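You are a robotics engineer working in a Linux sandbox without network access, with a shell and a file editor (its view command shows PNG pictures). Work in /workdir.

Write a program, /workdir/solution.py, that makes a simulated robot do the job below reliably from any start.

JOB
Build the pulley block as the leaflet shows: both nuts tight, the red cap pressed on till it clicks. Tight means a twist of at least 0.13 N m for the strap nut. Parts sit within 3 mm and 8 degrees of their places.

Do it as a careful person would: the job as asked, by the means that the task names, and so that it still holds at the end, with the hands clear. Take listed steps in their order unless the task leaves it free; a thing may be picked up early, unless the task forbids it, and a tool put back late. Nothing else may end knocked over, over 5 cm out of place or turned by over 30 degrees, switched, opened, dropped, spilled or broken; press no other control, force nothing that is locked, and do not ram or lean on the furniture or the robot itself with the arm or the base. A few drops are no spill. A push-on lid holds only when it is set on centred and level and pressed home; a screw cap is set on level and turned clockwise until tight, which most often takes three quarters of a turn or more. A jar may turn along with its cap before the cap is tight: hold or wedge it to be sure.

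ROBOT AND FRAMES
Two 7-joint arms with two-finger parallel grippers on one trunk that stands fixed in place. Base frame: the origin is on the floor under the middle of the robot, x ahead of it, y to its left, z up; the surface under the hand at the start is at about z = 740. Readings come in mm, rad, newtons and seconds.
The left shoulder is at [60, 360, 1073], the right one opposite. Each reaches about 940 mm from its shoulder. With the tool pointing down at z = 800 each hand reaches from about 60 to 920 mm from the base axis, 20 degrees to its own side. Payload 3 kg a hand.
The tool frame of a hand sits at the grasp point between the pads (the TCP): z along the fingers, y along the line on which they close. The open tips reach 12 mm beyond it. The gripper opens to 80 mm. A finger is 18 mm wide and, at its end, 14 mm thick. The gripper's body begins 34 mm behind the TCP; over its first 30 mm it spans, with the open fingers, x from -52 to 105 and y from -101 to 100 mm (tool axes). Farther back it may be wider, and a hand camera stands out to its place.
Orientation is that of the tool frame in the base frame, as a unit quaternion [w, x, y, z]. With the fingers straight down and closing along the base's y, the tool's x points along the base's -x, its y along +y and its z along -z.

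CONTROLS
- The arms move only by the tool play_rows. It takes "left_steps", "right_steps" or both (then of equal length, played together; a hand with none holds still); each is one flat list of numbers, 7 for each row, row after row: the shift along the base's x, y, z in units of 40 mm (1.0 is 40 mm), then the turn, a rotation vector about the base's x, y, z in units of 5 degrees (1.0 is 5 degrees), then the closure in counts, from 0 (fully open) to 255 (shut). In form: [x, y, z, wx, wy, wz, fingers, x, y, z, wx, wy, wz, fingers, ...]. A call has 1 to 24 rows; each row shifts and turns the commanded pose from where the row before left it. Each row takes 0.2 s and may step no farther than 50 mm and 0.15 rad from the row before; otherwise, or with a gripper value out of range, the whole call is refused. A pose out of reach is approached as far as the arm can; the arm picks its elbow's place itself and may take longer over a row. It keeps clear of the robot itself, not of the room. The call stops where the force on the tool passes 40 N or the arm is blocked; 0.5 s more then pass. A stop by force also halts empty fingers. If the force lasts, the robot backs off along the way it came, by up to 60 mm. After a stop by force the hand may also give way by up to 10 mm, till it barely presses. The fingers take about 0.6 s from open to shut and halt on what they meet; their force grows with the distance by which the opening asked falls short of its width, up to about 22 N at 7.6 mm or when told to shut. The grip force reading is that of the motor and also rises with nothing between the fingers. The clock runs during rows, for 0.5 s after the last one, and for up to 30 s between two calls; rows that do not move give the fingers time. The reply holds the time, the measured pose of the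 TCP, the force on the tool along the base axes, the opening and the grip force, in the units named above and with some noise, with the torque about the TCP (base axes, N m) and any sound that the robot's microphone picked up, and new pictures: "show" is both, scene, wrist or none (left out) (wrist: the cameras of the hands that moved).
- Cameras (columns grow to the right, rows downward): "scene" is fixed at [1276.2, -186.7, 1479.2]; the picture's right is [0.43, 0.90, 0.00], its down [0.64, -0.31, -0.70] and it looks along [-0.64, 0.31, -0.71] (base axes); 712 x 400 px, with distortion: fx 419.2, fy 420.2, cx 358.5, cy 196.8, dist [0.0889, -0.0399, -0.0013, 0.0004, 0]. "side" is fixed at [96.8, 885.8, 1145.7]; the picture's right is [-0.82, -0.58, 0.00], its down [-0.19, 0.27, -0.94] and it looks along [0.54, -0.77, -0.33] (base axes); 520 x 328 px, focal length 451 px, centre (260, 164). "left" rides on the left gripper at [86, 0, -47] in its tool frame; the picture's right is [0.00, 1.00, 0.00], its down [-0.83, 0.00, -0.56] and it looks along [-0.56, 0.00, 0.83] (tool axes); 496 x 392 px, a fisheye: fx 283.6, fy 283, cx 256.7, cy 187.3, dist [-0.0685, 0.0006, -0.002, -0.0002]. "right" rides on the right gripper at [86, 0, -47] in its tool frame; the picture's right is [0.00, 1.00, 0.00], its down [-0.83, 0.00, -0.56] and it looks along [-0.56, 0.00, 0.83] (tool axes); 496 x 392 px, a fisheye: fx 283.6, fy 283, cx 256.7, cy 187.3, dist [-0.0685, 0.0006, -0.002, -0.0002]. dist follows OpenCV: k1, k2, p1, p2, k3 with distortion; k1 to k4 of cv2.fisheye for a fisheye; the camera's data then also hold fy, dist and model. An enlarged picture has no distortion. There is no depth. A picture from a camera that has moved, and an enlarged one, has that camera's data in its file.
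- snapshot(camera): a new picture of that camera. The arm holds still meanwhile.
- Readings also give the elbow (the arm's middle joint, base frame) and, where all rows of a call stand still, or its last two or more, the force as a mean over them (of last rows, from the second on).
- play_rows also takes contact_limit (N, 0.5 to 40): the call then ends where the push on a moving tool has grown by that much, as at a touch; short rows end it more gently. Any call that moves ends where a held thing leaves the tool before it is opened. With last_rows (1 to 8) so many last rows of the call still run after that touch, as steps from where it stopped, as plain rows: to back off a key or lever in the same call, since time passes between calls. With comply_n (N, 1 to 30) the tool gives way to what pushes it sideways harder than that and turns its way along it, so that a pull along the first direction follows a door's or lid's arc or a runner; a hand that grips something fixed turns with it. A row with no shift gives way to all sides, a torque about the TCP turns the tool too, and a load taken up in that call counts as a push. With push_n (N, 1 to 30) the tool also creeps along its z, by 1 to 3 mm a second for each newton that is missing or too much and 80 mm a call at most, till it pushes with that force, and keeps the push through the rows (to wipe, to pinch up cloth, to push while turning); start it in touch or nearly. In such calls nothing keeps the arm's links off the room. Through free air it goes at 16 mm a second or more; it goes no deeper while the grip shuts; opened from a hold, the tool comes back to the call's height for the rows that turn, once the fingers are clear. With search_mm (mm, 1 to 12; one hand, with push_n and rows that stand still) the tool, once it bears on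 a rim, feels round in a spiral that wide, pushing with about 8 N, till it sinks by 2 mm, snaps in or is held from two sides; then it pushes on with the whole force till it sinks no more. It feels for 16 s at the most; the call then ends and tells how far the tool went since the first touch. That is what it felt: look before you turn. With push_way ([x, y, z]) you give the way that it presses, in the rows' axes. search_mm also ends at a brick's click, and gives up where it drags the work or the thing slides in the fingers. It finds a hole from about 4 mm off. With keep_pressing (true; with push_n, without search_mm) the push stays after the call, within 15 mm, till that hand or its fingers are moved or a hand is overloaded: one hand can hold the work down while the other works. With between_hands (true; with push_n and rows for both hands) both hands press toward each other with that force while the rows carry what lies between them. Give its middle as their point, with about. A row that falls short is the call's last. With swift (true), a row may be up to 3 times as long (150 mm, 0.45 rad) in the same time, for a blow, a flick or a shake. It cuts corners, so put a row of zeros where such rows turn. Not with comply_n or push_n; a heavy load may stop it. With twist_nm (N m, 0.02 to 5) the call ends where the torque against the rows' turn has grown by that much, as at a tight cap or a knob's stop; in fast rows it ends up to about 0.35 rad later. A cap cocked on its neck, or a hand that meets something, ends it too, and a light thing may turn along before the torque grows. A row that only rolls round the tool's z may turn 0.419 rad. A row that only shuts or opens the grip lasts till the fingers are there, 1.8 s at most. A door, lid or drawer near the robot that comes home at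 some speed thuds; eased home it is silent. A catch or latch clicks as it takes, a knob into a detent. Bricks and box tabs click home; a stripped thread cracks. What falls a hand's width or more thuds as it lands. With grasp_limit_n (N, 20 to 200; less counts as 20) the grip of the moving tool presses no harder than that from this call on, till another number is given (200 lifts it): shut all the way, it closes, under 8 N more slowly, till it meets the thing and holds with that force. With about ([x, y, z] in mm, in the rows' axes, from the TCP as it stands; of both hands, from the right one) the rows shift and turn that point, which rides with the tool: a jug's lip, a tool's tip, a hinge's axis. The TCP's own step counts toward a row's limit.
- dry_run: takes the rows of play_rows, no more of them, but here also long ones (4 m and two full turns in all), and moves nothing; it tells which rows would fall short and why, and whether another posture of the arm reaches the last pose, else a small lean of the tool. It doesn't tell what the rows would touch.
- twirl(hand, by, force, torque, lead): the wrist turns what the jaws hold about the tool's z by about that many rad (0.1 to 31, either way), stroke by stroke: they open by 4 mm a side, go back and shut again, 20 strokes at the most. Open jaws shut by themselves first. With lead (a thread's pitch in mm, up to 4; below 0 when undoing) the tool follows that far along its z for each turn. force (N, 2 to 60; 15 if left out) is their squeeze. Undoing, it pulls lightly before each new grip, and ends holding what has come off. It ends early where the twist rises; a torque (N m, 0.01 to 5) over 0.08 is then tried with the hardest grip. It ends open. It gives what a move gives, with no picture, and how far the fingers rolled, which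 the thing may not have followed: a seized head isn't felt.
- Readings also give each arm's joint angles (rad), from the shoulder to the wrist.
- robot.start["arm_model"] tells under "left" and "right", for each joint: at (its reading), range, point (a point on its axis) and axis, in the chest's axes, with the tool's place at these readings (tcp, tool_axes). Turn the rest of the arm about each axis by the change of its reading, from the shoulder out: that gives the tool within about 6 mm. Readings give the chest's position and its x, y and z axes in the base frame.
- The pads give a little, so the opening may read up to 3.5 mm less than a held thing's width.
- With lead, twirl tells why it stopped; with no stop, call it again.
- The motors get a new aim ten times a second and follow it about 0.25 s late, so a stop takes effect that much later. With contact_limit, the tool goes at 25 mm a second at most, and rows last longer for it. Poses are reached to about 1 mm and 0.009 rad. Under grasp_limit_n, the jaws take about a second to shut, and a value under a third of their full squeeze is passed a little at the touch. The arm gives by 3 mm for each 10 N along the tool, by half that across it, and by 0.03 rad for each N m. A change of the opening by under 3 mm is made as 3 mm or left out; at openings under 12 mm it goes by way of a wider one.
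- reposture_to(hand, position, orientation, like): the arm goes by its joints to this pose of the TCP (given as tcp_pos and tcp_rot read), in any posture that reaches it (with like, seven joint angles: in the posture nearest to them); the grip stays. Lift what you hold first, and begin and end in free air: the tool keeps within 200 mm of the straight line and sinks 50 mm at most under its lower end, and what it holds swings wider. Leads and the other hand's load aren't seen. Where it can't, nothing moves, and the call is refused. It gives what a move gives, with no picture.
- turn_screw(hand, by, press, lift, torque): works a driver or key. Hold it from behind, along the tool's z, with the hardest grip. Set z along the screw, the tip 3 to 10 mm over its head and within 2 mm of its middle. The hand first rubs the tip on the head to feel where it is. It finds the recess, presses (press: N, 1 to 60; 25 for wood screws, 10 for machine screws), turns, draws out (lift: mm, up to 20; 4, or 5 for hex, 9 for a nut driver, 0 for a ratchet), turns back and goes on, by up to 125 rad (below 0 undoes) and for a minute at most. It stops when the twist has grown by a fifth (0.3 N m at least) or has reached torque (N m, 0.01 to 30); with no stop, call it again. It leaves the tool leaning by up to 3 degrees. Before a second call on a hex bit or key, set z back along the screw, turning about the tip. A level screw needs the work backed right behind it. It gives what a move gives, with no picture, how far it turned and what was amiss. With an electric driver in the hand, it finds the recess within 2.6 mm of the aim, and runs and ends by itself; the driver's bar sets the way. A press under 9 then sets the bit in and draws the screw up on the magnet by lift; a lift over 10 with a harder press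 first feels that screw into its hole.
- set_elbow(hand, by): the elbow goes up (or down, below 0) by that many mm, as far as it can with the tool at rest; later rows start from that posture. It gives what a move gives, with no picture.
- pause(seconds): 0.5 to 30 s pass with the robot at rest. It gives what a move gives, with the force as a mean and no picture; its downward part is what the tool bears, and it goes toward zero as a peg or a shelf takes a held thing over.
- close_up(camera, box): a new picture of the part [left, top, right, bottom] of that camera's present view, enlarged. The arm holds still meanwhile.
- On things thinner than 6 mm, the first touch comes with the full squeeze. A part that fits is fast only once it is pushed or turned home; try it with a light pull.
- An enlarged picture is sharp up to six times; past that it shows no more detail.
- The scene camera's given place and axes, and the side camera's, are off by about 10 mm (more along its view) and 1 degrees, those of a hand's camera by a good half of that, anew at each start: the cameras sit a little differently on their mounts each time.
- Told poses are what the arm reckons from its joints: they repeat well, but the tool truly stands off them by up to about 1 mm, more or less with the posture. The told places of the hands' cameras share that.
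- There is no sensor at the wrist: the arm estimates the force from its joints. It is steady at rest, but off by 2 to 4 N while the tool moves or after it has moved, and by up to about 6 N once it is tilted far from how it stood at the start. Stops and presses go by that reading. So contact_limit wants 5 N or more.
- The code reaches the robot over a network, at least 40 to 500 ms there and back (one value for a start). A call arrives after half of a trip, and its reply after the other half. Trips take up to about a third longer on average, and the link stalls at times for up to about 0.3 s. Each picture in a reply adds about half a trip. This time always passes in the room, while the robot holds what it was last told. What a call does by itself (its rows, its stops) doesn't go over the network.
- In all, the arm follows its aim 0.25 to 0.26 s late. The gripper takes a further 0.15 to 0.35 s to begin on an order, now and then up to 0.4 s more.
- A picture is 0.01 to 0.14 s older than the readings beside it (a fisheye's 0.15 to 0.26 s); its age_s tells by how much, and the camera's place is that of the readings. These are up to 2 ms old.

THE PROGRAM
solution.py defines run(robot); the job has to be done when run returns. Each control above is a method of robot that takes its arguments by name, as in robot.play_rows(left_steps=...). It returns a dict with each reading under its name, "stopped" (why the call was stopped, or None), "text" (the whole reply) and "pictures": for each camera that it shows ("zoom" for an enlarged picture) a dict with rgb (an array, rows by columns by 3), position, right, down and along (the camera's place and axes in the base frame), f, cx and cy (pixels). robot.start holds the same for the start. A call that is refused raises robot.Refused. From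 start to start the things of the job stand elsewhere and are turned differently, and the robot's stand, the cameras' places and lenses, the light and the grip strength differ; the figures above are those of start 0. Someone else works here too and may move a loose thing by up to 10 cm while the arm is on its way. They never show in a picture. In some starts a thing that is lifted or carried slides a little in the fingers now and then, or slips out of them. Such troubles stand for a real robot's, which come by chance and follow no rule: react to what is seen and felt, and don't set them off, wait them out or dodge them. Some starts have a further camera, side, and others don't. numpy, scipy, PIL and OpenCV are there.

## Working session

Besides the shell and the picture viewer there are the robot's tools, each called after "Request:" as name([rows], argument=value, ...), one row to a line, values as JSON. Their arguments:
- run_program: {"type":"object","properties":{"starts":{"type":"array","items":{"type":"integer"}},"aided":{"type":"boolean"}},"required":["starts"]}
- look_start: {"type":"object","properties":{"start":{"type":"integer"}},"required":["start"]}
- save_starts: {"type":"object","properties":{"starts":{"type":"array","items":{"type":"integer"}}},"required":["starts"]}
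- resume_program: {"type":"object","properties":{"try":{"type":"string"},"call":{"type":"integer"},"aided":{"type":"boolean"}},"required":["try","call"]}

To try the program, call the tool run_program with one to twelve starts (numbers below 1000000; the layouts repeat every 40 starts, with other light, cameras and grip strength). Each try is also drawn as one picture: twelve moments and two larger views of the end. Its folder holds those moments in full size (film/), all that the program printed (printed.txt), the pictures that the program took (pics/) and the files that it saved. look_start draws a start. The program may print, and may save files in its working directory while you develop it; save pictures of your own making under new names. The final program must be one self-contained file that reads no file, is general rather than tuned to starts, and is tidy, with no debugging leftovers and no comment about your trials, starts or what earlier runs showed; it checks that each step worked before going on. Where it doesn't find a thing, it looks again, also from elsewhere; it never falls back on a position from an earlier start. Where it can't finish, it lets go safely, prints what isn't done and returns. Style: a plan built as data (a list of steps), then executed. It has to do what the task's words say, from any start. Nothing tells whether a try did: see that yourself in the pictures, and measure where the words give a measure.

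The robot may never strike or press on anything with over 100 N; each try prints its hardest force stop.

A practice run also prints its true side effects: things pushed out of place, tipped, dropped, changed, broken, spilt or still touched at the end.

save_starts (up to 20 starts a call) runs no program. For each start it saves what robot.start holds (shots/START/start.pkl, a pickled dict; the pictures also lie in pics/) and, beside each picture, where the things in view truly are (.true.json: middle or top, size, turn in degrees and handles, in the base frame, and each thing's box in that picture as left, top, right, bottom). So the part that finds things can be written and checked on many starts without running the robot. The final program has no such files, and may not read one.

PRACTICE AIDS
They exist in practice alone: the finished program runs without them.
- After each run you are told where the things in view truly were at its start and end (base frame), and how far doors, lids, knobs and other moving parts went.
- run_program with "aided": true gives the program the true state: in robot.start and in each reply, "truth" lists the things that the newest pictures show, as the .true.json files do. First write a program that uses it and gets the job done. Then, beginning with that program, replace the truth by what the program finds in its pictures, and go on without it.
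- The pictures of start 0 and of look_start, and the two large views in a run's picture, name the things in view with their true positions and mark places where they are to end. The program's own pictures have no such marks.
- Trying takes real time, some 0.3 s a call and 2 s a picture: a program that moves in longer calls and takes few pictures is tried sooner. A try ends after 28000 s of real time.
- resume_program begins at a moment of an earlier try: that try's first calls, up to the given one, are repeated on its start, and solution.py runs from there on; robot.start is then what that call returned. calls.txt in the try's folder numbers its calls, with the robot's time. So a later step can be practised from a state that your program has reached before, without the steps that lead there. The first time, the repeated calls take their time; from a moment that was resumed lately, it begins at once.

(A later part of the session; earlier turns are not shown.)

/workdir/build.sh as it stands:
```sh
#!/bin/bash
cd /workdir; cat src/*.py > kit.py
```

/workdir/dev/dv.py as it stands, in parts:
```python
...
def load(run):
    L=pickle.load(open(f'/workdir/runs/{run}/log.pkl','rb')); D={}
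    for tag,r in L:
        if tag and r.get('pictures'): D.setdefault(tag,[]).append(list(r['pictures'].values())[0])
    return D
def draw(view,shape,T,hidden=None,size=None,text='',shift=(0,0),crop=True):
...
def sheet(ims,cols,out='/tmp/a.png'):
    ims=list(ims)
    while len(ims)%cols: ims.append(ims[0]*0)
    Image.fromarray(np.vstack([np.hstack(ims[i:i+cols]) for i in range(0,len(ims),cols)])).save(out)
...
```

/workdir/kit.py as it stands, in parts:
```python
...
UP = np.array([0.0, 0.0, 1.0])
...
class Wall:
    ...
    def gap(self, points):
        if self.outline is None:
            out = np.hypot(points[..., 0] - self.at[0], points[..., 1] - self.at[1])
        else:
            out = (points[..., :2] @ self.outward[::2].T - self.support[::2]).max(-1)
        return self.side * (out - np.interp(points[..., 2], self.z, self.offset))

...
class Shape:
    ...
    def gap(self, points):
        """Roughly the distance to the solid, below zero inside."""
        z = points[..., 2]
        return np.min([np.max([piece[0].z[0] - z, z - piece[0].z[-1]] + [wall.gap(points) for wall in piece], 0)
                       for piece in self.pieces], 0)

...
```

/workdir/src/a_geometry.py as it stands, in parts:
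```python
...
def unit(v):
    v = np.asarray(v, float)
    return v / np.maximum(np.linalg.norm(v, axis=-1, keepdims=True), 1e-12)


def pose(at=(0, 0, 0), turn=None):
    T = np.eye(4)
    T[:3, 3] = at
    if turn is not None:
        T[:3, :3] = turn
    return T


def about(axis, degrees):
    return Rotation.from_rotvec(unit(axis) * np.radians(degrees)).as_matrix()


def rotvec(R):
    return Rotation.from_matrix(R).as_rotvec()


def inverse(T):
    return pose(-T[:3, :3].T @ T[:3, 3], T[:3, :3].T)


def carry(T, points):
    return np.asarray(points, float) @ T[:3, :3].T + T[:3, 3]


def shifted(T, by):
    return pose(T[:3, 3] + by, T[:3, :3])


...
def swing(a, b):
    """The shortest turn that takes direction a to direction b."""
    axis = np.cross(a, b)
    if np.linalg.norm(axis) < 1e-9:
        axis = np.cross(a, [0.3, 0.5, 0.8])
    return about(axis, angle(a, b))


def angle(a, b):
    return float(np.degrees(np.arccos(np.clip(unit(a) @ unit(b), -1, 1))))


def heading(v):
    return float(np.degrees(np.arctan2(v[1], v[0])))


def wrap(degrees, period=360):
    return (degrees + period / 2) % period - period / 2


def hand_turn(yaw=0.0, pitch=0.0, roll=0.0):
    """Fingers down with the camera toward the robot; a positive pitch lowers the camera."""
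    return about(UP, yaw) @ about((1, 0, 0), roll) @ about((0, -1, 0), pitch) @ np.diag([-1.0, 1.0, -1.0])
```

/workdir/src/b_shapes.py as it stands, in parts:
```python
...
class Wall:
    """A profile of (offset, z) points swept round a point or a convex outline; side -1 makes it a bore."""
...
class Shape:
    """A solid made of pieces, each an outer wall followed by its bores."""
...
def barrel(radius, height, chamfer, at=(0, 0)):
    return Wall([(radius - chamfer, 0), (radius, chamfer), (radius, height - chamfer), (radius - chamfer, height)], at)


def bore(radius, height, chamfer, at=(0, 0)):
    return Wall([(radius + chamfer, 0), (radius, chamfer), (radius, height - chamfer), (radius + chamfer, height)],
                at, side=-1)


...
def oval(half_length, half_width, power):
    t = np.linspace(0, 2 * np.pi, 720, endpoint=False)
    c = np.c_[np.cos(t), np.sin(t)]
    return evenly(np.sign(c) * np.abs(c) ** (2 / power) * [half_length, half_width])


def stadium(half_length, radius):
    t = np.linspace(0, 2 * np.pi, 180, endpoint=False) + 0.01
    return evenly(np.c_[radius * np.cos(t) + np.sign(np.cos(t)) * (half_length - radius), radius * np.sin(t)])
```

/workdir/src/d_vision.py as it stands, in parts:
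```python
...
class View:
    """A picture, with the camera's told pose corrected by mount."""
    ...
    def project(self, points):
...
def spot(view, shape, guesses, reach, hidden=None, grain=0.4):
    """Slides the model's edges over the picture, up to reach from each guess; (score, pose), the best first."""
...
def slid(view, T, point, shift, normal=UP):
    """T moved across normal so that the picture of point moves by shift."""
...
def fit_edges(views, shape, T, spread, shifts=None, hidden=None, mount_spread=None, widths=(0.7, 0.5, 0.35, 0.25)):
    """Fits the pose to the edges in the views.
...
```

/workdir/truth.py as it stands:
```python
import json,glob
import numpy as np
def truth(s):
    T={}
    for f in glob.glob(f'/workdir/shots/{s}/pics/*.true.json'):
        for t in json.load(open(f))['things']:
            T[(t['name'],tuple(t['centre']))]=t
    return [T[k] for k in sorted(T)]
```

View /tmp/a.png

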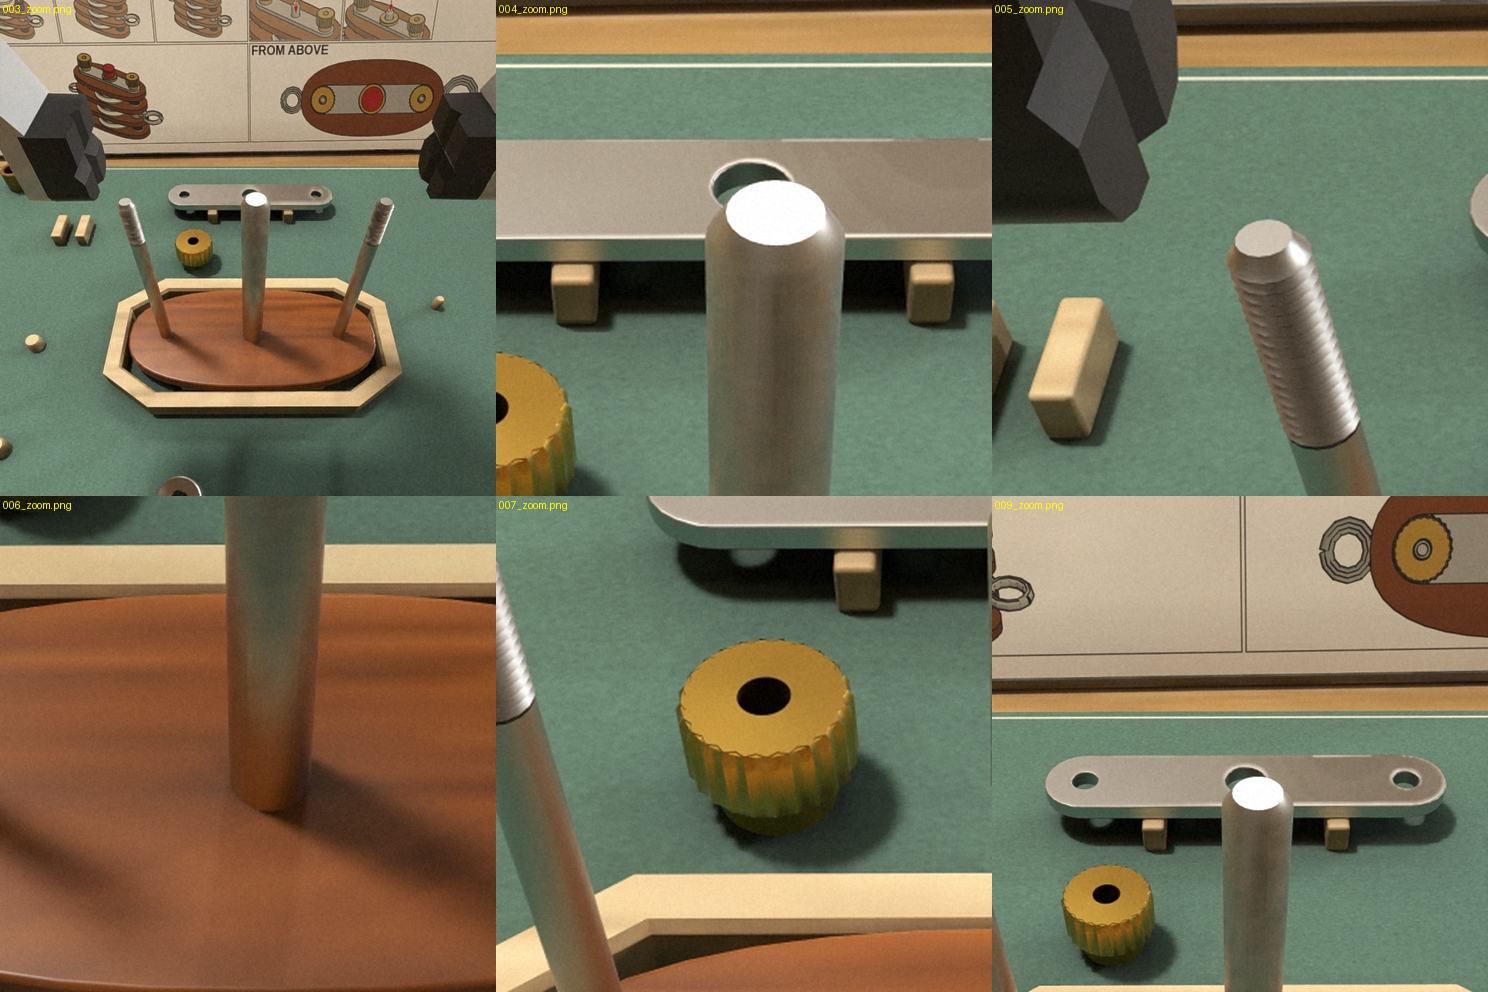

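```bash
cd /workdir && cat > src/c_parts.py <<'E'
# ---------------------------------------------------------------- the parts

PIN_SPACING = 44.0


def tube(radius, height, hole):
    return Shape([barrel(radius, height, 0.5), bore(hole, height, 0.5)])


def plate(outline, height, edge):
    rim = Wall([(-edge, 0), (0, edge), (0, height - edge), (-edge, height)], outline=outline)
    return Shape([rim, bore(5.5, height, 0.4)] + [bore(3.55, height, 0.4, (x, 0)) for x in (PIN_SPACING, -PIN_SPACING)])


def eye(middle, radius, wire):
    t = np.linspace(-np.pi / 2, np.pi / 2, 7)
    ring = [Wall(np.c_[radius + side * wire * np.cos(t), 7.5 + wire * np.sin(t)], (middle, 0), side=side, creases=False)
            for side in (1, -1)]
    end = middle - radius
    neck = Wall([(0, 5.1), (0, 9.9)], ((7 + end) / 2, 0), oval((end - 7) / 2, 4.5, 20))
    return Shape([barrel(9, 15, 0.5), bore(3.4, 15, 0.5)], ring, [neck])


SHAPES = {
    "bush": tube(8, 14.4, 5.4),
    "spacer": tube(9, 15, 3.4),
    "washer": tube(12, 4, 5.4),
    "sheave": Shape([Wall([(28, 0), (28, 1.7), (23.5, 7), (28, 12.3), (28, 14)]), bore(8.4, 14, 1.0)]),
    "nut": Shape([Wall([(7.5, 0), (7.5, 6), (10.5, 6.01), (10.5, 16)]), Wall([(3.4, 0), (3.4, 16)], side=-1)]),
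    "cap": Shape([Wall([(9.5, 0), (9.5, 8.6), (9.1, 9), (9.5, 9.4), (9.5, 11.8), (0.1, 14.2)])]),
    "cheek": plate(oval(63, 29.5, 2.56), 7, 0.6),
    "strap": plate(stadium(55, 11), 4, 0.4),
    "large eye": eye(33, 14.7, 4),
    "small eye": eye(28, 7.85, 3),
}
PINS = Shape([Wall([(5, 7), (5, 92.5), (3.5, 95)])],
             *([Wall([(3, 7), (3, 92), (2, 94)], (x, 0))] for x in (PIN_SPACING, -PIN_SPACING)))

E
cat > src/e_arm.py <<'E'
# ---------------------------------------------------------------- the arms

OPENING = 80.0
CAMERA = pose((85, 0, -48), np.array([[0, 1, 0], [-0.827, 0, -0.562], [-0.562, 0, 0.827]]).T)
# Boxes in the tool frame as ranges of x, |y| and z; those of a finger count y from its pad.
FINGER = np.array([[-9, 9, 0, 14.5, -5.5, 12], [-9.5, 9.5, 4, 20, -14, -5.5], [-10.5, 10.5, 9, 26, -34, -14]])
BODY = np.array([[-20, 20, -101, 101, -50, -34], [-24, 24, -101, 101, -75, -50], [-32, 32, -101, 101, -108, -75],
                 [-52, -20, -17, 17, -82, -44], [75, 112, -14, 14, -85, -46], [20, 90, -6, 6, -100, -66],
                 [-90, 90, -90, 90, -260, -108]])


def hand_gap(points, width):
    """The distance from points in the tool frame to the hand."""
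    boxes = np.vstack([FINGER + np.array([0, 0, 1, 1, 0, 0]) * width / 2, BODY])
    p = np.stack([points[..., 0], np.abs(points[..., 1]), points[..., 2]], -1)[..., None, :]
    out = np.maximum(boxes[:, 0::2] - p, p - boxes[:, 1::2])
    return (np.linalg.norm(np.maximum(out, 0), axis=-1) + np.minimum(out.max(-1), 0)).min(-1)


class Link:
    """The robot and its latest readings."""

    def __init__(self, robot):
        self.robot, self.readings = robot, dict(robot.start)

    def call(self, control, **arguments):
        reply = getattr(self.robot, control)(**arguments)
        self.readings.update(reply)
        return reply


class Arm:
    """One arm. Rows add up on the commanded pose, which is kept in aim."""

    def __init__(self, link, side):
        self.link, self.side = link, side
        self.sign = 1 if side == "left" else -1
        chest = np.array(link.readings["chest position"], float)
        self.shoulder = chest + link.robot.start["arm_model"][side]["point"][0] @ np.array(link.readings["chest axes"])
        self.lens = link.robot.start["pictures"][side]
        self.aim, self.opening, self.mount = self.tool, OPENING, np.eye(4)

    def reading(self, name):
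        return np.array(self.link.readings[f"{self.side}_{name}"], float)

    @property
    def tool(self):
        return pose(self.reading("tcp_pos"), Rotation.from_quat(np.roll(self.reading("tcp_rot"), -1)).as_matrix())

    @property
    def width(self):
        return float(self.reading("width"))

    def wrist(self, T):
        """The tool's lean as a rotation vector, and its yaw counted the way round that the last joint allows."""
        lean = swing(-UP, T[:3, 2])
        middle = heading(T[:3, 3] - self.shoulder) - 45 * self.sign
        return rotvec(lean), middle + wrap(heading(-lean.T @ T[:3, 0]) - middle)

    def between(self, start, end, stride=45.0, turn=7.5):
        """Poses from start to end, in steps of at most stride mm and turn degrees."""
        (lean_a, yaw_a), (lean_b, yaw_b) = self.wrist(start), self.wrist(end)
        shift = end[:3, 3] - start[:3, 3]
        degrees = np.hypot(np.degrees(np.linalg.norm(lean_b - lean_a)), yaw_b - yaw_a)
        count = int(np.ceil(max(np.linalg.norm(shift) / stride, degrees / turn, 1e-6)))
        return [pose(start[:3, 3] + share * shift, Rotation.from_rotvec(lean_a + share * (lean_b - lean_a)).as_matrix()
                     @ hand_turn(yaw_a + share * (yaw_b - yaw_a))) for share in np.arange(1, count + 1) / count]

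    def steps(self, start, poses):
        closure = round(255 * (1 - self.opening / OPENING))
        rows = [[*(b[:3, 3] - a[:3, 3]) / 40, *np.degrees(rotvec(b[:3, :3] @ a[:3, :3].T)) / 5, closure]
                for a, b in zip([start, *poses], poses)]
        return {f"{self.side}_steps": [float(number) for row in rows for number in row]}

    def play(self, poses, **options):
        """Plays these poses as rows, and ends early at a stop."""
        for first in range(0, len(poses), 24):
            some = poses[first:first + 24]
            reply = self.link.call("play_rows", **self.steps(self.aim, some), **options)
            self.aim = self.tool if reply["stopped"] else some[-1]
            if reply["stopped"]:
                break
        return reply

    def move(self, *targets, stride=45.0, **options):
        poses = [T for a, b in zip([self.aim, *targets], targets) for T in self.between(a, b, stride)]
        return self.play(poses + poses[-1:], **options)

    def grip(self, opening, **options):
        self.opening = float(np.clip(opening, 0, OPENING))
        return self.play([self.aim], **options)

    def look(self, point, radius):
        """An enlarged view of the ball with this radius round point."""
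        wide = View(self.lens)
        wide.pose = self.tool @ CAMERA @ self.mount
        across = swing(UP, point - wide.eye)[:, :2].T
        turns = np.linspace(0, 2 * np.pi, 12)
        pixels = wide.project(point + radius * np.c_[np.cos(turns), np.sin(turns)] @ across)
        box = np.clip([pixels.min(0), pixels.max(0)], 0, wide.size - 1).ravel()
        reply = self.link.call("close_up", camera=self.side, box=[int(round(edge)) for edge in box])
        return View(reply["pictures"]["zoom"], self.mount)


E
./build.sh; cp /tmp/M.pkl dev/M0.pkl
cat > dev/xp.py <<'E'
from dv import *
M=pickle.load(open('/workdir/dev/M0.pkl','rb'))
class X:
    def __init__(s,robot):
        if 'arm_model' not in robot.start:
            S=pickle.load(open('/workdir/shots/0/start.pkl','rb')); robot.start['arm_model']=S['arm_model']
        S=pickle.load(open('/workdir/shots/0/start.pkl','rb')); robot.start['pictures']=S['pictures']
        s.link=Link(robot); s.L=Arm(s.link,'left'); s.R=Arm(s.link,'right'); s.L.mount=M['left']; s.R.mount=M['right']
        s.ims=[]; s.views=[]; s.J=pose((715,100,749),about(UP,90)); s.stack=[]
    def say(s,a,tag):
        r=s.link.readings; print(tag,a.side[0],r['time_s'],a.tool[:3,3],'err',a.tool[:3,3]-a.aim[:3,3],'F',a.reading('force'),'M',a.reading('moment'),'w',a.width,a.reading('grip_force'),(r['stopped'] or '')[:90],[k+':'+str(v) for k,v in r.items() if 'sound' in k or 'heard' in k],flush=True)
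    def hid(s,a,things=(),below=-1e9):
        tool=inverse(a.tool); w=a.width
        def f(view,P):
            rays=P[:,None]+unit(view.eye-P)[:,None]*np.r_[0.3,1,2,3.5,np.arange(5,70,2.5)][:,None]
            q=carry(tool,rays); far=np.linalg.norm(rays-view.eye,axis=-1)>40
            h=((hand_gap(q,w)<1.0)&far).any(1)|(P[:,2]<below)
            for S,T in things: h|=(S.gap(carry(inverse(T),rays))<-0.1).any(1)
            return h
        return f
    def fit(s,a,v,S,T,reach,spread,hid,tag,guesses=None):
        sc,T,sh=spot(v,S,guesses or [T],reach,hid,grain=.3)[0]
        T=slid(v,T,carry(T,S.middle),sh)
        F=fit_edges([v],S,T,spread,hidden=hid)
        print(' fit',tag,F.pose[:3,3],'tilt',np.degrees(F.pose[:2,2]),'yaw %.1f sc %.2f sup %.2f'%(heading(F.pose[:3,0]),sc,F.support))
        s.ims.append(draw(v,S,F.pose,hid,size=320,text=tag)); s.views.append((tag,v.__dict__|{'slopes':None},F.pose,a.tool,a.width)); return F.pose
    def via(s,a,T,z=900):
        up=lambda T:shifted(T,[0,0,max(0,z-T[2,3])])
        return a.move(up(a.aim),up(T),T)
    def pick(s,a,name,T,yaw,G,opening,rest=[2,2,.3,.3,.3,3]):
        """G: the TCP in the part frame"""
        S=SHAPES[name]; R=hand_turn(yaw); c=carry(T,S.middle)
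        a.opening=80; s.via(a,pose(c-R@[30,0,80],R),880)
        T=s.fit(a,a.look(c,S.radius+12),S,T,6,rest,s.hid(a),name)
        g=pose(carry(T,G),swing(UP,T[:3,2])@R if angle(UP,T[:3,2])>3 else R)
        a.opening=opening; a.move(shifted(g,[0,0,30]),g,stride=20); s.say(a,'at')
        a.grip(0); a.grip(0); s.say(a,'shut'); H=inverse(a.tool)@T
        return H
    def measure(s,a,name,H,goal,back):
        """hover off the goal; the part in the hand, and the pins"""
        S=SHAPES[name]; T=goal@inverse(H); T=shifted(T,back+[0,0,s.J[2,3]+95-goal[2,3]])
        s.via(a,T); P=a.tool@H
        P=s.fit(a,a.look(carry(P,S.middle),S.radius+6),S,P,4,[1.5,1.5,1,3,3,2],s.hid(a),name+' held')
        H2=inverse(a.tool)@P; print(' in hand moved',H2[:3,3]-H[:3,3],np.degrees(rotvec(H2[:3,:3]@H[:3,:3].T)))
        s.J=s.fit(a,a.look(carry(s.J,[0,0,90]),56),PINS,s.J,4,[2,2,1,.2,.2,2],s.hid(a,[(S,P)],s.J[2,3]+84),'pins')
        return H2
    def insert(s,a,name,H,x,seat,yaw,back,floor=814.5,opening=None):
        R0=about(UP,yaw)@(hand_turn()@H[:3,:3]) if name not in('cheek','strap','large eye','small eye') else about(UP,yaw)
        R0=swing(R0[:,2],UP)@R0
        H=s.measure(a,name,H,pose(carry(s.J,[x,0,seat]),R0),np.array(back,float))
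        if name in('cheek','strap','large eye','small eye'): R=about(UP,yaw+heading(s.J[:3,0])-90)
        else: R=(a.tool@H)[:3,:3]; R=swing(R[:,2],UP)@R
        at=lambda z:pose(carry(s.J,[x,0,z]),R)@inverse(H)
        a.move(at(112),at(99),stride=15); s.say(a,'over')
        e=at(99)[:3,3]-a.tool[:3,3]
        z=max(seat-1,floor-at(0)[2,3])
        a.move(at(z),stride=4,contact_limit=7); s.say(a,'down'); print(' bottom at',(a.tool@H)[2,3]-s.J[2,3],'seat',seat)
        if opening is None: return
        a.grip(opening); s.say(a,'open'); a.move(shifted(a.aim,[0,0,880-a.aim[2,3]]),stride=20); s.say(a,'up')
    def show(s,a,tag,yaw=0):
        R=hand_turn(yaw,30); c=carry(s.J,[0,0,45]); a.opening=80
        s.via(a,pose(c-R@[0,0,75],R)); v=a.look(c,80); s.ims.append(cv2.resize(np.ascontiguousarray(v.rgb[::-1,::-1]),(320,320),interpolation=cv2.INTER_AREA)); s.views.append((tag,v.__dict__|{'slopes':None},s.J,a.tool,a.width))
    def save(s):
        sheet(s.ims,6,'sheet.png'); pickle.dump(s.views,open('views.pkl','wb'))
E
cat > solution.py <<'E'
import sys; sys.path[:0]=['/workdir','/workdir/dev']
from xp import *
def run(robot):
    x=X(robot); L,R=x.L,x.R
    try:
        R.move(pose([400,-500,1000],hand_turn()))
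        H=x.pick(L,'bush',pose((626,260,749)),0,[0,0,18],40)
        x.insert(L,'bush',H,0,7,0,[25,0,20],opening=30)
        H=x.pick(L,'sheave',pose((735,376,749)),-90,[0,0,14],76)
        x.insert(L,'sheave',H,0,7,-90,[0,-45,25],opening=70)
        x.show(L,'a')
        H=x.pick(L,'spacer',pose((617,342,749)),0,[0,0,18],40)
        x.insert(L,'spacer',H,44,7,0,[25,0,20],opening=30)
        H=x.pick(L,'spacer',pose((775,303,749)),0,[0,0,18],40)
        x.insert(L,'spacer',H,-44,7,0,[25,0,20],opening=30)
        x.show(L,'b')
        H=x.pick(L,'cheek',pose((610,-168,757),about(UP,90)),-90,[0,0,8],78)
        x.insert(L,'cheek',H,0,22,90,[0,-110,25],opening=72)
        x.show(L,'c')
    finally: x.save()
E
```

```text
(no output)
```

Request:
run_program(starts=[0])

```text
start 0: the program ran to its end; ended at 121 s after 67 calls; force stops 0; side effects: none; picture: runs/010_start0/film.png
truly, at the start (base frame, mm): bronze bush middle [556.0, 257.0, 756.0], turned 112.0 degrees; white sheave middle [597.0, 464.0, 753.0], turned -74.0 degrees; black spacer middle [617.0, 342.0, 756.0], turned -172.0 degrees; black spacer middle [611.0, 391.0, 756.0], turned 176.0 degrees; teak cheek middle [610.0, -168.0, 760.0], turned -90.0 degrees; bronze bush middle [850.0, 266.0, 756.0], turned 56.0 degrees; white sheave middle [749.0, 485.0, 747.0], turned -83.0 degrees; small becket eye middle [622.0, 129.0, 755.0], turned -174.0 degrees; large head eye middle [602.0, 64.0, 755.0], turned -168.0 degrees; teak cheek middle [715.0, -168.0, 760.0], turned -90.0 degrees; bronze bush middle [626.0, 260.0, 756.0], turned -99.0 degrees; white sheave middle [735.0, 376.0, 756.0], turned -105.0 degrees; black spacer middle [698.0, 475.0, 748.0], turned -3.0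 degrees; black spacer middle [775.0, 303.0, 756.0], turned 47.0 degrees; teak cheek middle [820.0, -168.0, 760.0], turned -90.0 degrees; steel strap middle [825.0, 100.0, 759.0], turned -90.0 degrees
truly, at the end (base frame, mm): bronze bush middle [556.0, 257.0, 756.0], turned 112.0 degrees; white sheave middle [597.0, 464.0, 753.0], turned -74.0 degrees; black spacer middle [715.0, 143.0, 767.0], turned -155.0 degrees; black spacer middle [611.0, 391.0, 756.0], turned 176.0 degrees; teak cheek middle [715.0, 100.0, 778.0], turned -90.0 degrees; bronze bush middle [850.0, 266.0, 756.0], turned 56.0 degrees; white sheave middle [749.0, 485.0, 747.0], turned -83.0 degrees; small becket eye middle [622.0, 129.0, 755.0], turned -174.0 degrees; large head eye middle [602.0, 64.0, 755.0], turned -168.0 degrees; teak cheek middle [715.0, -168.0, 760.0], turned -90.0 degrees; bronze bush middle [715.0, 100.0, 767.0], turned -101.0 degrees; white sheave middle [714.0, 100.0, 767.0], turned -109.0 degrees; black spacer middle [698.0, 475.0, 748.0], turned -3.0 degrees; black spacer middle [715.0, 56.0, 767.0], turned 47.0 degrees; teak cheek middle [820.0, -168.0, 760.0], turned -90.0 degrees; steel strap middle [825.0, 100.0, 759.0], turned -90.0 degrees
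0.2 sc 0.50 sup 0.56
over l 64.0 [714.7 143.4 866.1] err [-0.03 -0.09  0.01] F [ 2.1 -1.5  0.7] M [0.23 0.2  0.1 ] w 16.2 21.8  []
down l 67.6 [714.5 143.7 814.2] err [-0.21  0.3  -0.3 ] F [ 0.  -2.   0.9] M [0.31 0.01 0.09] w 16.2 21.3  []
 bottom at 47.02357540721812 seat 7
open l 68.8 [714.6 144.1 814.1] err [-0.11  0.7  -0.4 ] F [ 0.1 -0.8  0.5] M [ 0.36 -0.02  0.15] w 29.9 0.1  []
up l 70.5 [714.7 143.4 879.4] err [-0.01  0.   -0.6 ] F [ 1.1 -2.   1.6] M [0.34 0.19 0.02] w 30.3 0.1  []
 fit spacer [775.1  303.26 749.11] tilt [ 0.13 -0.  ] yaw -0.5 sc 0.68 sup 0.62
at l 76.3 [774.8 303.6 767. ] err [-0.34  0.34 -0.11] F [ 1.2 -2.1  1.8] M [ 0.26  0.13 -0.06] w 40.0 0.1  []
shut l 78.7 [774.8 303.6 767. ] err [-0.34  0.34 -0.11] F [ 1.1 -2.1  1.7] M [ 0.27  0.14 -0.04] w 17.2 21.3  []
 fit spacer held [740.42  56.85 863.49] tilt [-0.28  0.05] yaw -0.4 sc 0.82 sup 0.82
 in hand moved [-0.02  0.92 -0.28] [-0.06 -0.07  0.  ]
 fit pins [715.03  98.72 748.58] tilt [0.03 0.17] yaw 90.1 sc 0.55 sup 0.64
over l 84.6 [714.3  54.  864.9] err [-0.49 -0.44 -0.42] F [-0.3 -0.5  1.8] M [0.09 0.08 0.07] w 17.2 22.6  []
down l 88.2 [714.6  54.1 814.2] err [-0.16 -0.19 -0.3 ] F [-0.9 -1.6  0.8] M [ 0.18 -0.07  0.07] w 17.2 21.5  []
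 bottom at 48.00755504638573 seat 7
open l 89.5 [714.6  53.8 814.4] err [-0.16 -0.49 -0.1 ] F [-1.1 -2.5  1.1] M [ 0.22 -0.1   0.05] w 29.9 0.0  []
up l 91.3 [714.6  54.8 879.6] err [-0.16  0.51 -0.4 ] F [-0.5 -0.8  1.5] M [-0.02 -0.13  0.  ] w 30.3 0.0  []
 fit cheek [ 609.61 -168.53  756.13] tilt [ 0.17 -0.2 ] yaw 90.1 sc 0.58 sup 0.79
at l 100.4 [ 609.6 -168.4  764.3] err [-0.04  0.16  0.17] F [ 1.2 -0.6  1.7] M [ 0.11 -0.01  0.01] w 80.1 0.0  []
shut l 103.3 [ 609.6 -168.4  764.4] err [-0.04  0.16  0.27] F [ 1.2 -0.6  1.6] M [0.15 0.02 0.04] w 58.1 22.4  []
 fit cheek held [715.22 -11.03 868.76] tilt [0.04 0.34] yaw 90.1 sc 0.56 sup 0.69
 in hand moved [-0.26  0.04 -0.23] [ 0.36 -0.21  0.04]
 fit pins [715.19  98.59 748.85] tilt [0.03 0.11] yaw 89.6 sc 0.38 sup 0.68
over l 110.5 [715.1 100.1 855.6] err [-0.03  0.93 -0.29] F [ 1.4 -0.4  0.4] M [0.22 0.26 0.01] w 58.1 21.9  []
down l 113.7 [715.1  99.6 813.3] err [-0.    0.51 -1.2 ] F [ 0.9 -0.9  1.2] M [0.18 0.33 0.02] w 58.1 21.9  []
 bottom at 56.406763855504664 seat 22
open l 115.0 [715.3  99.7 813.8] err [ 0.2   0.61 -0.7 ] F [ 0.7 -1.8  1.2] M [0.14 0.09 0.08] w 72.2 0.1  []
up l 116.8 [714.9 100.  879.5] err [-0.2   0.91 -0.5 ] F [-0.1 -1.3  1.4] M [ 0.11 -0.09  0.  ] w 72.2 0.0  []
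```

```bash
cd /workdir && head -40 runs/010_start0/printed.txt | cut -c1-170
```

```text
 fit bush [626.46 260.48 748.84] tilt [0.08 0.01] yaw -2.2 sc 0.76 sup 0.74
at l 7.8 [626.3 260.1 766.7] err [-0.18 -0.38 -0.14] F [ 0.3 -1.1 -0.6] M [0.21 0.   0.15] w 40.0 0.1  []
shut l 10.2 [626.3 260.1 766.7] err [-0.18 -0.38 -0.14] F [ 0.3 -1.1 -0.7] M [0.23 0.   0.14] w 15.0 22.1  []
 fit bush held [740.91  99.34 864.29] tilt [0.25 0.1 ] yaw -2.2 sc 0.76 sup 0.80
 in hand moved [-0.29  0.2  -0.75] [-0.03  0.06 -0.  ]
 fit pins [715.3  100.05 748.94] tilt [0.03 0.06] yaw 90.1 sc 0.45 sup 0.52
over l 16.0 [715.5  99.5 865.3] err [ 0.64 -0.09  0.25] F [0.6 0.9 0.7] M [0.01 0.18 0.04] w 15.0 22.6  []
down l 19.6 [715.3  99.6 814.5] err [0.46 0.07 0.  ] F [ 0.5 -0.1  0.7] M [ 0.17 -0.03  0.08] w 15.0 22.1  []
 bottom at 48.44607461723456 seat 7
open l 21.0 [715.3  99.6 814.4] err [ 0.46  0.07 -0.1 ] F [ 0.6 -0.1  0.8] M [ 0.16 -0.01  0.08] w 29.9 0.1  []
up l 22.8 [715.2  99.3 880.2] err [ 0.36 -0.23  0.2 ] F [ 0.7 -2.2  0.7] M [ 0.27  0.05 -0.09] w 29.9 0.2  []
 fit sheave [735.63 376.   748.8 ] tilt [-0.01  0.11] yaw 0.2 sc 0.81 sup 0.85
at l 29.9 [736.3 376.3 762.4] err [ 0.68  0.28 -0.4 ] F [-0.6 -1.   1.5] M [ 0.25 -0.04  0.08] w 75.8 0.1  []
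shut l 32.8 [736.2 376.4 762.3] err [ 0.58  0.38 -0.5 ] F [-0.7 -1.   1.6] M [ 0.22 -0.06  0.05] w 53.7 22.3  []
 fit sheave held [717.46  55.91 868.52] tilt [-0.54  0.03] yaw 0.0 sc 0.68 sup 0.72
 in hand moved [ 0.72  1.06 -0.01] [-0.2   0.08  0.01]
 fit pins [715.42  99.87 748.81] tilt [0.03 0.09] yaw 90.1 sc 0.56 sup 0.66
over l 39.8 [715.7  99.6 860.9] err [ 0.67 -0.11 -0.4 ] F [ 0.4 -0.7  2.5] M [0.09 0.02 0.02] w 53.7 22.1  []
down l 43.1 [716.1 100.1 814.8] err [1.09 0.47 0.3 ] F [ 0.2 -1.4  1.2] M [ 0.24 -0.02  0.09] w 53.7 21.6  []
 bottom at 52.5006924441434 seat 7
open l 44.5 [716.1 100.1 814.6] err [1.09 0.47 0.1 ] F [ 0.4 -1.2  1. ] M [0.23 0.16 0.07] w 69.9 0.1  []
up l 46.2 [716.  100.7 880. ] err [0.99 1.07 0.  ] F [ 0.  -0.7  1.7] M [ 0.08 -0.09  0.05] w 69.9 0.1  []
 fit spacer [617.16 342.18 749.29] tilt [-0.08 -0.04] yaw -1.4 sc 0.69 sup 0.64
at l 55.7 [616.5 341.6 767.2] err [-0.64 -0.57 -0.09] F [-0.3 -1.7  1.8] M [0.25 0.03 0.1 ] w 39.8 0.0  []
shut l 58.1 [616.5 341.7 767.3] err [-0.64 -0.47  0.01] F [-0.4 -1.7  1.9] M [0.27 0.03 0.11] w 17.2 21.7  []
 fit spacer held [739.37 144.11 863.49] tilt [ 0.8 -0.3] yaw -1.5 sc 0.84 sup 0.85
 in hand moved [0.46 0.27 0.5 ] [-0.38  0.76  0.  ]
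 fit pins [715.29  99.92 748.67] tilt [0.01 0.11] yaw 90.2 sc 0.50 sup 0.56
over l 64.0 [714.7 143.4 866.1] err [-0.03 -0.09  0.01] F [ 2.1 -1.5  0.7] M [0.23 0.2  0.1 ] w 16.2 21.8  []
down l 67.6 [714.5 143.7 814.2] err [-0.21  0.3  -0.3 ] F [ 0.  -2.   0.9] M [0.31 0.01 0.09] w 16.2 21.3  []
 bottom at 47.02357540721812 seat 7
open l 68.8 [714.6 144.1 814.1] err [-0.11  0.7  -0.4 ] F [ 0.1 -0.8  0.5] M [ 0.36 -0.02  0.15] w 29.9 0.1  []
up l 70.5 [714.7 143.4 879.4] err [-0.01  0.   -0.6 ] F [ 1.1 -2.   1.6] M [0.34 0.19 0.02] w 30.3 0.1  []
 fit spacer [775.1  303.26 749.11] tilt [ 0.13 -0.  ] yaw -0.5 sc 0.68 sup 0.62
at l 76.3 [774.8 303.6 767. ] err [-0.34  0.34 -0.11] F [ 1.2 -2.1  1.8] M [ 0.26  0.13 -0.06] w 40.0 0.1  []
shut l 78.7 [774.8 303.6 767. ] err [-0.34  0.34 -0.11] F [ 1.1 -2.1  1.7] M [ 0.27  0.14 -0.04] w 17.2 21.3  []
 fit spacer held [740.42  56.85 863.49] tilt [-0.28  0.05] yaw -0.4 sc 0.82 sup 0.82
 in hand moved [-0.02  0.92 -0.28] [-0.06 -0.07  0.  ]
 fit pins [715.03  98.72 748.58] tilt [0.03 0.17] yaw 90.1 sc 0.55 sup 0.64
over l 84.6 [714.3  54.  864.9] err [-0.49 -0.44 -0.42] F [-0.3 -0.5  1.8] M [0.09 0.08 0.07] w 17.2 22.6  []
```

View /workdir/runs/010_start0/sheet.png

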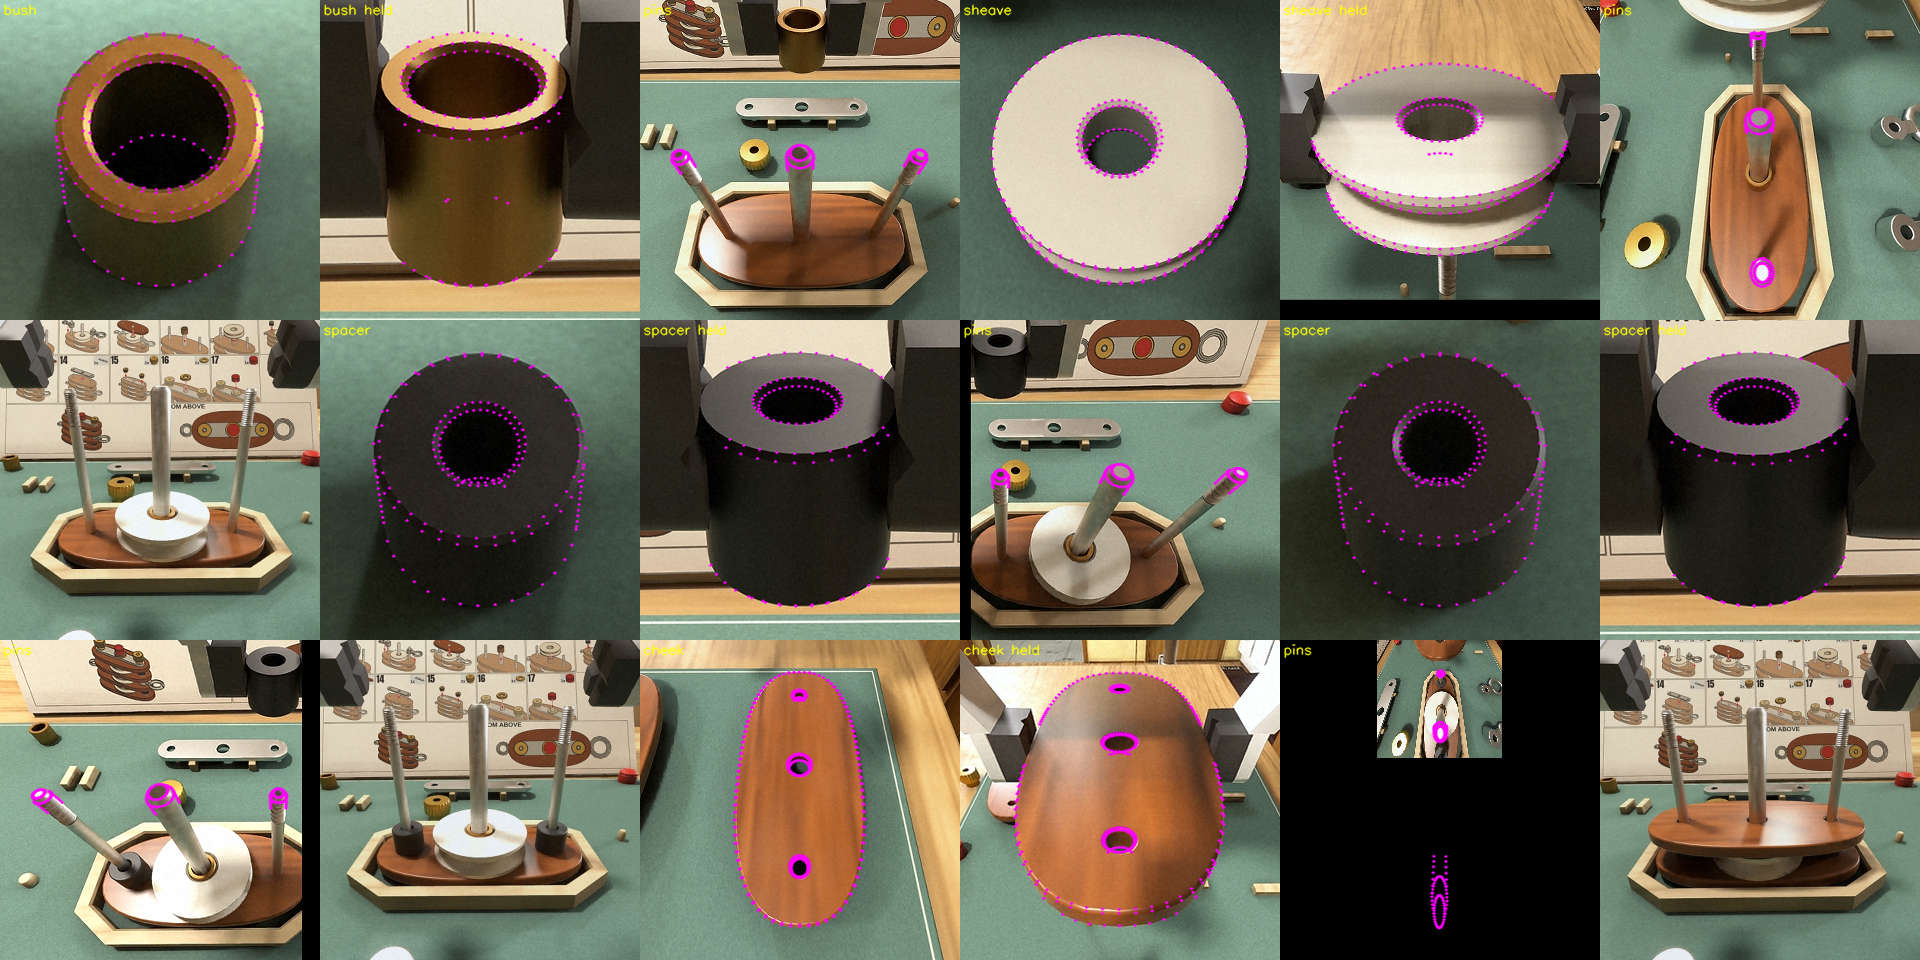

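```bash
cd /workdir && ./py - <<'E'
import pickle,numpy as np
from truth import truth
for s in range(40):
    T=truth(s); st=[t for t in T if 'strap' in t['name']][0]['centre']; J=(st[0]-110,st[1])
    S=pickle.load(open(f'shots/{s}/start.pkl','rb')); c=np.array(S['chest position']); A=np.array(S['chest axes'])
    sh={h:c+np.array(S['arm_model'][h]['point'][0])@A for h in('left','right')}
    d=lambda p,h:int(np.hypot(*(np.array(p[:2])-sh[h][:2])))
    ch=sorted([t['centre'] for t in T if 'cheek' in t['name']])
    far=max(min(d(t['centre'],h) for h in sh) for t in T if not('cheek' in t['name'] or 'strap' in t['name']))
    print(s,J,'chest',c,'pins',d(J,'left'),d(J,'right'),'strap',d(st,'left'),d(st,'right'),'cheek',d(ch[-1],'right'),len(ch),'far',far,len(T))
E
tail -3 runs/010_start0/calls.txt
```

```text
0 (715.0, 100.0) chest [ 1.000e-01 -0.000e+00  1.073e+03] pins 704 800 strap 808 892 cheek 783 3 far 795 16
1 (665.0, -50.0) chest [1.0000e-01 0.0000e+00 1.0729e+03] pins 730 679 strap 824 779 cheek 711 3 far 781 16
2 (615.0, 0.0) chest [   0.     0.  1073.2] pins 661 661 strap 756 756 cheek 666 3 far 728 16
3 (615.0, 50.0) chest [1.000e-01 1.000e-01 1.073e+03] pins 635 689 strap 733 780 cheek 674 3 far 693 16
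4 (715.0, 0.0) chest [2.0000e-01 2.0000e-01 1.0729e+03] pins 747 747 strap 845 845 cheek 765 3 far 787 16
5 (565.0, 100.0) chest [-0.000e+00 -2.000e-01  1.073e+03] pins 568 683 strap 667 767 cheek 639 3 far 645 16
6 (715.0, 50.0) chest [-2.0000e-01  1.0000e-01  1.0729e+03] pins 725 772 strap 825 867 cheek 773 3 far 811 16
7 (715.0, 100.0) chest [-1.000e-01 -0.000e+00  1.073e+03] pins 704 800 strap 808 892 cheek 783 3 far 787 16
8 (615.0, 50.0) chest [0.0000e+00 1.0000e-01 1.0731e+03] pins 635 689 strap 733 781 cheek 674 3 far 697 16
9 (665.0, 0.0) chest [1.0000e-01 0.0000e+00 1.0731e+03] pins 704 703 strap 800 800 cheek 715 3 far 783 16
10 (715.0, 100.0) chest [-1.0000e-01  1.0000e-01  1.0731e+03] pins 704 800 strap 808 892 cheek 783 3 far 829 16
11 (765.0, 100.0) chest [-1.000e-01  0.000e+00  1.073e+03] pins 751 841 strap 855 935 cheek 832 3 far 842 16
12 (715.0, 50.0) chest [ 1.0000e-01 -1.0000e-01  1.0729e+03] pins 724 772 strap 825 867 cheek 772 3 far 766 16
13 (715.0, 50.0) chest [-1.000e-01  1.000e-01  1.073e+03] pins 724 772 strap 825 867 cheek 773 3 far 773 16
14 (565.0, 0.0) chest [   0.    -0.  1073.1] pins 620 620 strap 712 712 cheek 616 3 far 682 16
15 (715.0, -50.0) chest [1.000e-01 1.000e-01 1.073e+03] pins 772 724 strap 868 825 cheek 760 3 far 846 16
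16 (615.0, 100.0) chest [-0.0000e+00  1.0000e-01  1.0731e+03] pins 613 720 strap 714 808 cheek 687 3 far 655 16
17 (665.0, 50.0) chest [ 2.000e-01 -0.000e+00  1.073e+03] pins 679 730 strap 779 823 cheek 723 3 far 744 16
18 (615.0, -50.0) chest [ 1.0000e-01 -2.0000e-01  1.0728e+03] pins 689 635 strap 781 733 cheek 661 3 far 715 16
19 (615.0, 100.0) chest [ 0.0000e+00 -1.0000e-01  1.0731e+03] pins 612 720 strap 713 808 cheek 687 3 far 691 16
20 (665.0, 0.0) chest [0.000e+00 1.000e-01 1.073e+03] pins 704 703 strap 800 800 cheek 715 3 far 772 16
21 (665.0, 0.0) chest [2.0000e-01 0.0000e+00 1.0729e+03] pins 703 703 strap 800 800 cheek 715 3 far 757 16
22 (665.0, -50.0) chest [ 1.0000e-01 -1.0000e-01  1.0731e+03] pins 730 679 strap 824 779 cheek 711 3 far 799 16
23 (565.0, -50.0) chest [-2.000e-01  3.000e-01  1.073e+03] pins 650 592 strap 739 688 cheek 611 3 far 638 16
24 (665.0, 100.0) chest [-1.0000e-01  2.0000e-01  1.0729e+03] pins 658 759 strap 760 850 cheek 735 3 far 737 16
25 (665.0, 0.0) chest [1.0000e-01 0.0000e+00 1.0728e+03] pins 704 703 strap 800 800 cheek 715 3 far 737 16
26 (615.0, 50.0) chest [-1.000e-01  1.000e-01  1.073e+03] pins 635 689 strap 733 781 cheek 675 3 far 677 16
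27 (665.0, 0.0) chest [0.0000e+00 1.0000e-01 1.0731e+03] pins 704 703 strap 800 800 cheek 715 3 far 753 16
28 (665.0, 100.0) chest [ 1.000e-01 -1.000e-01  1.073e+03] pins 658 759 strap 760 850 cheek 735 3 far 809 16
29 (665.0, -50.0) chest [-1.0000e-01 -1.0000e-01  1.0734e+03] pins 730 679 strap 824 779 cheek 711 3 far 746 16
30 (715.0, 50.0) chest [ 1.000e-01 -1.000e-01  1.073e+03] pins 724 772 strap 825 867 cheek 773 3 far 814 16
31 (665.0, 50.0) chest [  -0.    -0.  1072.8] pins 679 730 strap 779 824 cheek 723 3 far 726 16
32 (715.0, 50.0) chest [-0.0000e+00  3.0000e-01  1.0729e+03] pins 724 772 strap 825 867 cheek 773 3 far 791 16
33 (615.0, 0.0) chest [1.000e-01 0.000e+00 1.073e+03] pins 661 661 strap 756 756 cheek 666 3 far 703 16
34 (665.0, 0.0) chest [-2.000e-01 -2.000e-01  1.073e+03] pins 704 704 strap 800 800 cheek 716 3 far 732 16
35 (715.0, -50.0) chest [-1.0000e-01  1.0000e-01  1.0729e+03] pins 772 724 strap 868 825 cheek 761 3 far 796 16
36 (665.0, 100.0) chest [ 1.0000e-01 -0.0000e+00  1.0731e+03] pins 658 759 strap 760 850 cheek 735 3 far 795 16
37 (615.0, 0.0) chest [-1.0000e-01 -2.0000e-01  1.0731e+03] pins 661 661 strap 756 756 cheek 666 3 far 713 16
38 (715.0, 0.0) chest [   0.    -0.  1072.9] pins 747 747 strap 845 845 cheek 765 3 far 836 16
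39 (665.0, -50.0) chest [1.0000e-01 0.0000e+00 1.0732e+03] pins 730 679 strap 824 779 cheek 710 3 far 795 16
65 116.8 s play_rows
66 120.9 s play_rows
67 121.2 s close_up
```

```bash
cd /workdir && ./py - <<'E'
s=open('dev/xp.py').read()
s=s.replace("def pick(s,a,name,T,yaw,G,opening,rest=[2,2,.3,.3,.3,3]):","def pick(s,a,name,T,yaw,G,opening,rest=[2,2,.3,.3,.3,3],turn=None,depth=0):")
s=s.replace("        a.opening=opening; a.move(shifted(g,[0,0,30]),g,stride=20); s.say(a,'at')","        if turn is not None: g=pose(carry(T,G)-depth*turn[:,2],turn); a.move(shifted(g,[0,0,70]))\n        a.opening=opening; a.move(shifted(g,[0,0,30]),g,stride=20); s.say(a,'at')")
s=s.replace("    def show(","""    def place(s,a,H,T,opening):
        g=T@inverse(H); s.via(a,shifted(g,[0,0,8])); a.move(shifted(g,[0,0,-2]),stride=3,contact_limit=5); s.say(a,'set'); a.grip(opening); a.move(shifted(a.aim,[0,0,60]),stride=20)
    def park(s,a): a.opening=80; s.via(a,pose([400,500*a.sign,1000],hand_turn()))
    def show(""")
open('dev/xp.py','w').write(s)
E
cat > solution.py <<'E'
import sys; sys.path[:0]=['/workdir','/workdir/dev']
from xp import *
def run(robot):
    x=X(robot); L,R=x.L,x.R
    try:
        H=x.pick(L,'bush',pose((556,257,749)),0,[0,0,18],40)
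        x.insert(L,'bush',H,0,32.5,0,[25,0,20],opening=30)
        H=x.pick(L,'strap',pose((825,100,757),about(UP,90)),-90,[38,0,2],40,turn=hand_turn(90,-35),depth=8.5)
        x.place(L,H,pose((636,252,749),about(UP,90)),34)
        H=x.pick(L,'sheave',pose((749,485,740)),-90,[0,0,14],76)
        x.insert(L,'sheave',H,0,32.5,-90,[0,-45,25],opening=70)
        H=x.pick(L,'small eye',pose((636,130.5,750),about(UP,186)@about((0,1,0),11)),6,[0,0,18],40,rest=[2,2,1,2,2,4])
        x.insert(L,'small eye',H,44,32.5,90,[0,-70,25],opening=30)
        x.show(L,'a'); x.park(L)
        H=x.pick(R,'large eye',pose((623,68,749.5),about(UP,192)@about((0,1,0),6)),12,[0,0,18],40,rest=[2,2,1,2,2,4])
        x.insert(R,'large eye',H,-44,32.5,-90,[0,70,25],opening=30)
        x.show(R,'b',30)
        H=x.pick(R,'cheek',pose((715,-168,757),about(UP,90)),90,[0,0,8],78,turn=hand_turn(90,10))
        x.place(R,H,pose((610,-168,757),about(UP,90)),76); x.park(R)
        H=x.pick(L,'cheek',pose((610,-168,757),about(UP,90)),-90,[0,0,8],78)
        x.insert(L,'cheek',H,0,47.5,90,[0,-90,25],opening=72)
        x.show(L,'c')
    finally: x.save()
E
```

```text
(no output)
```

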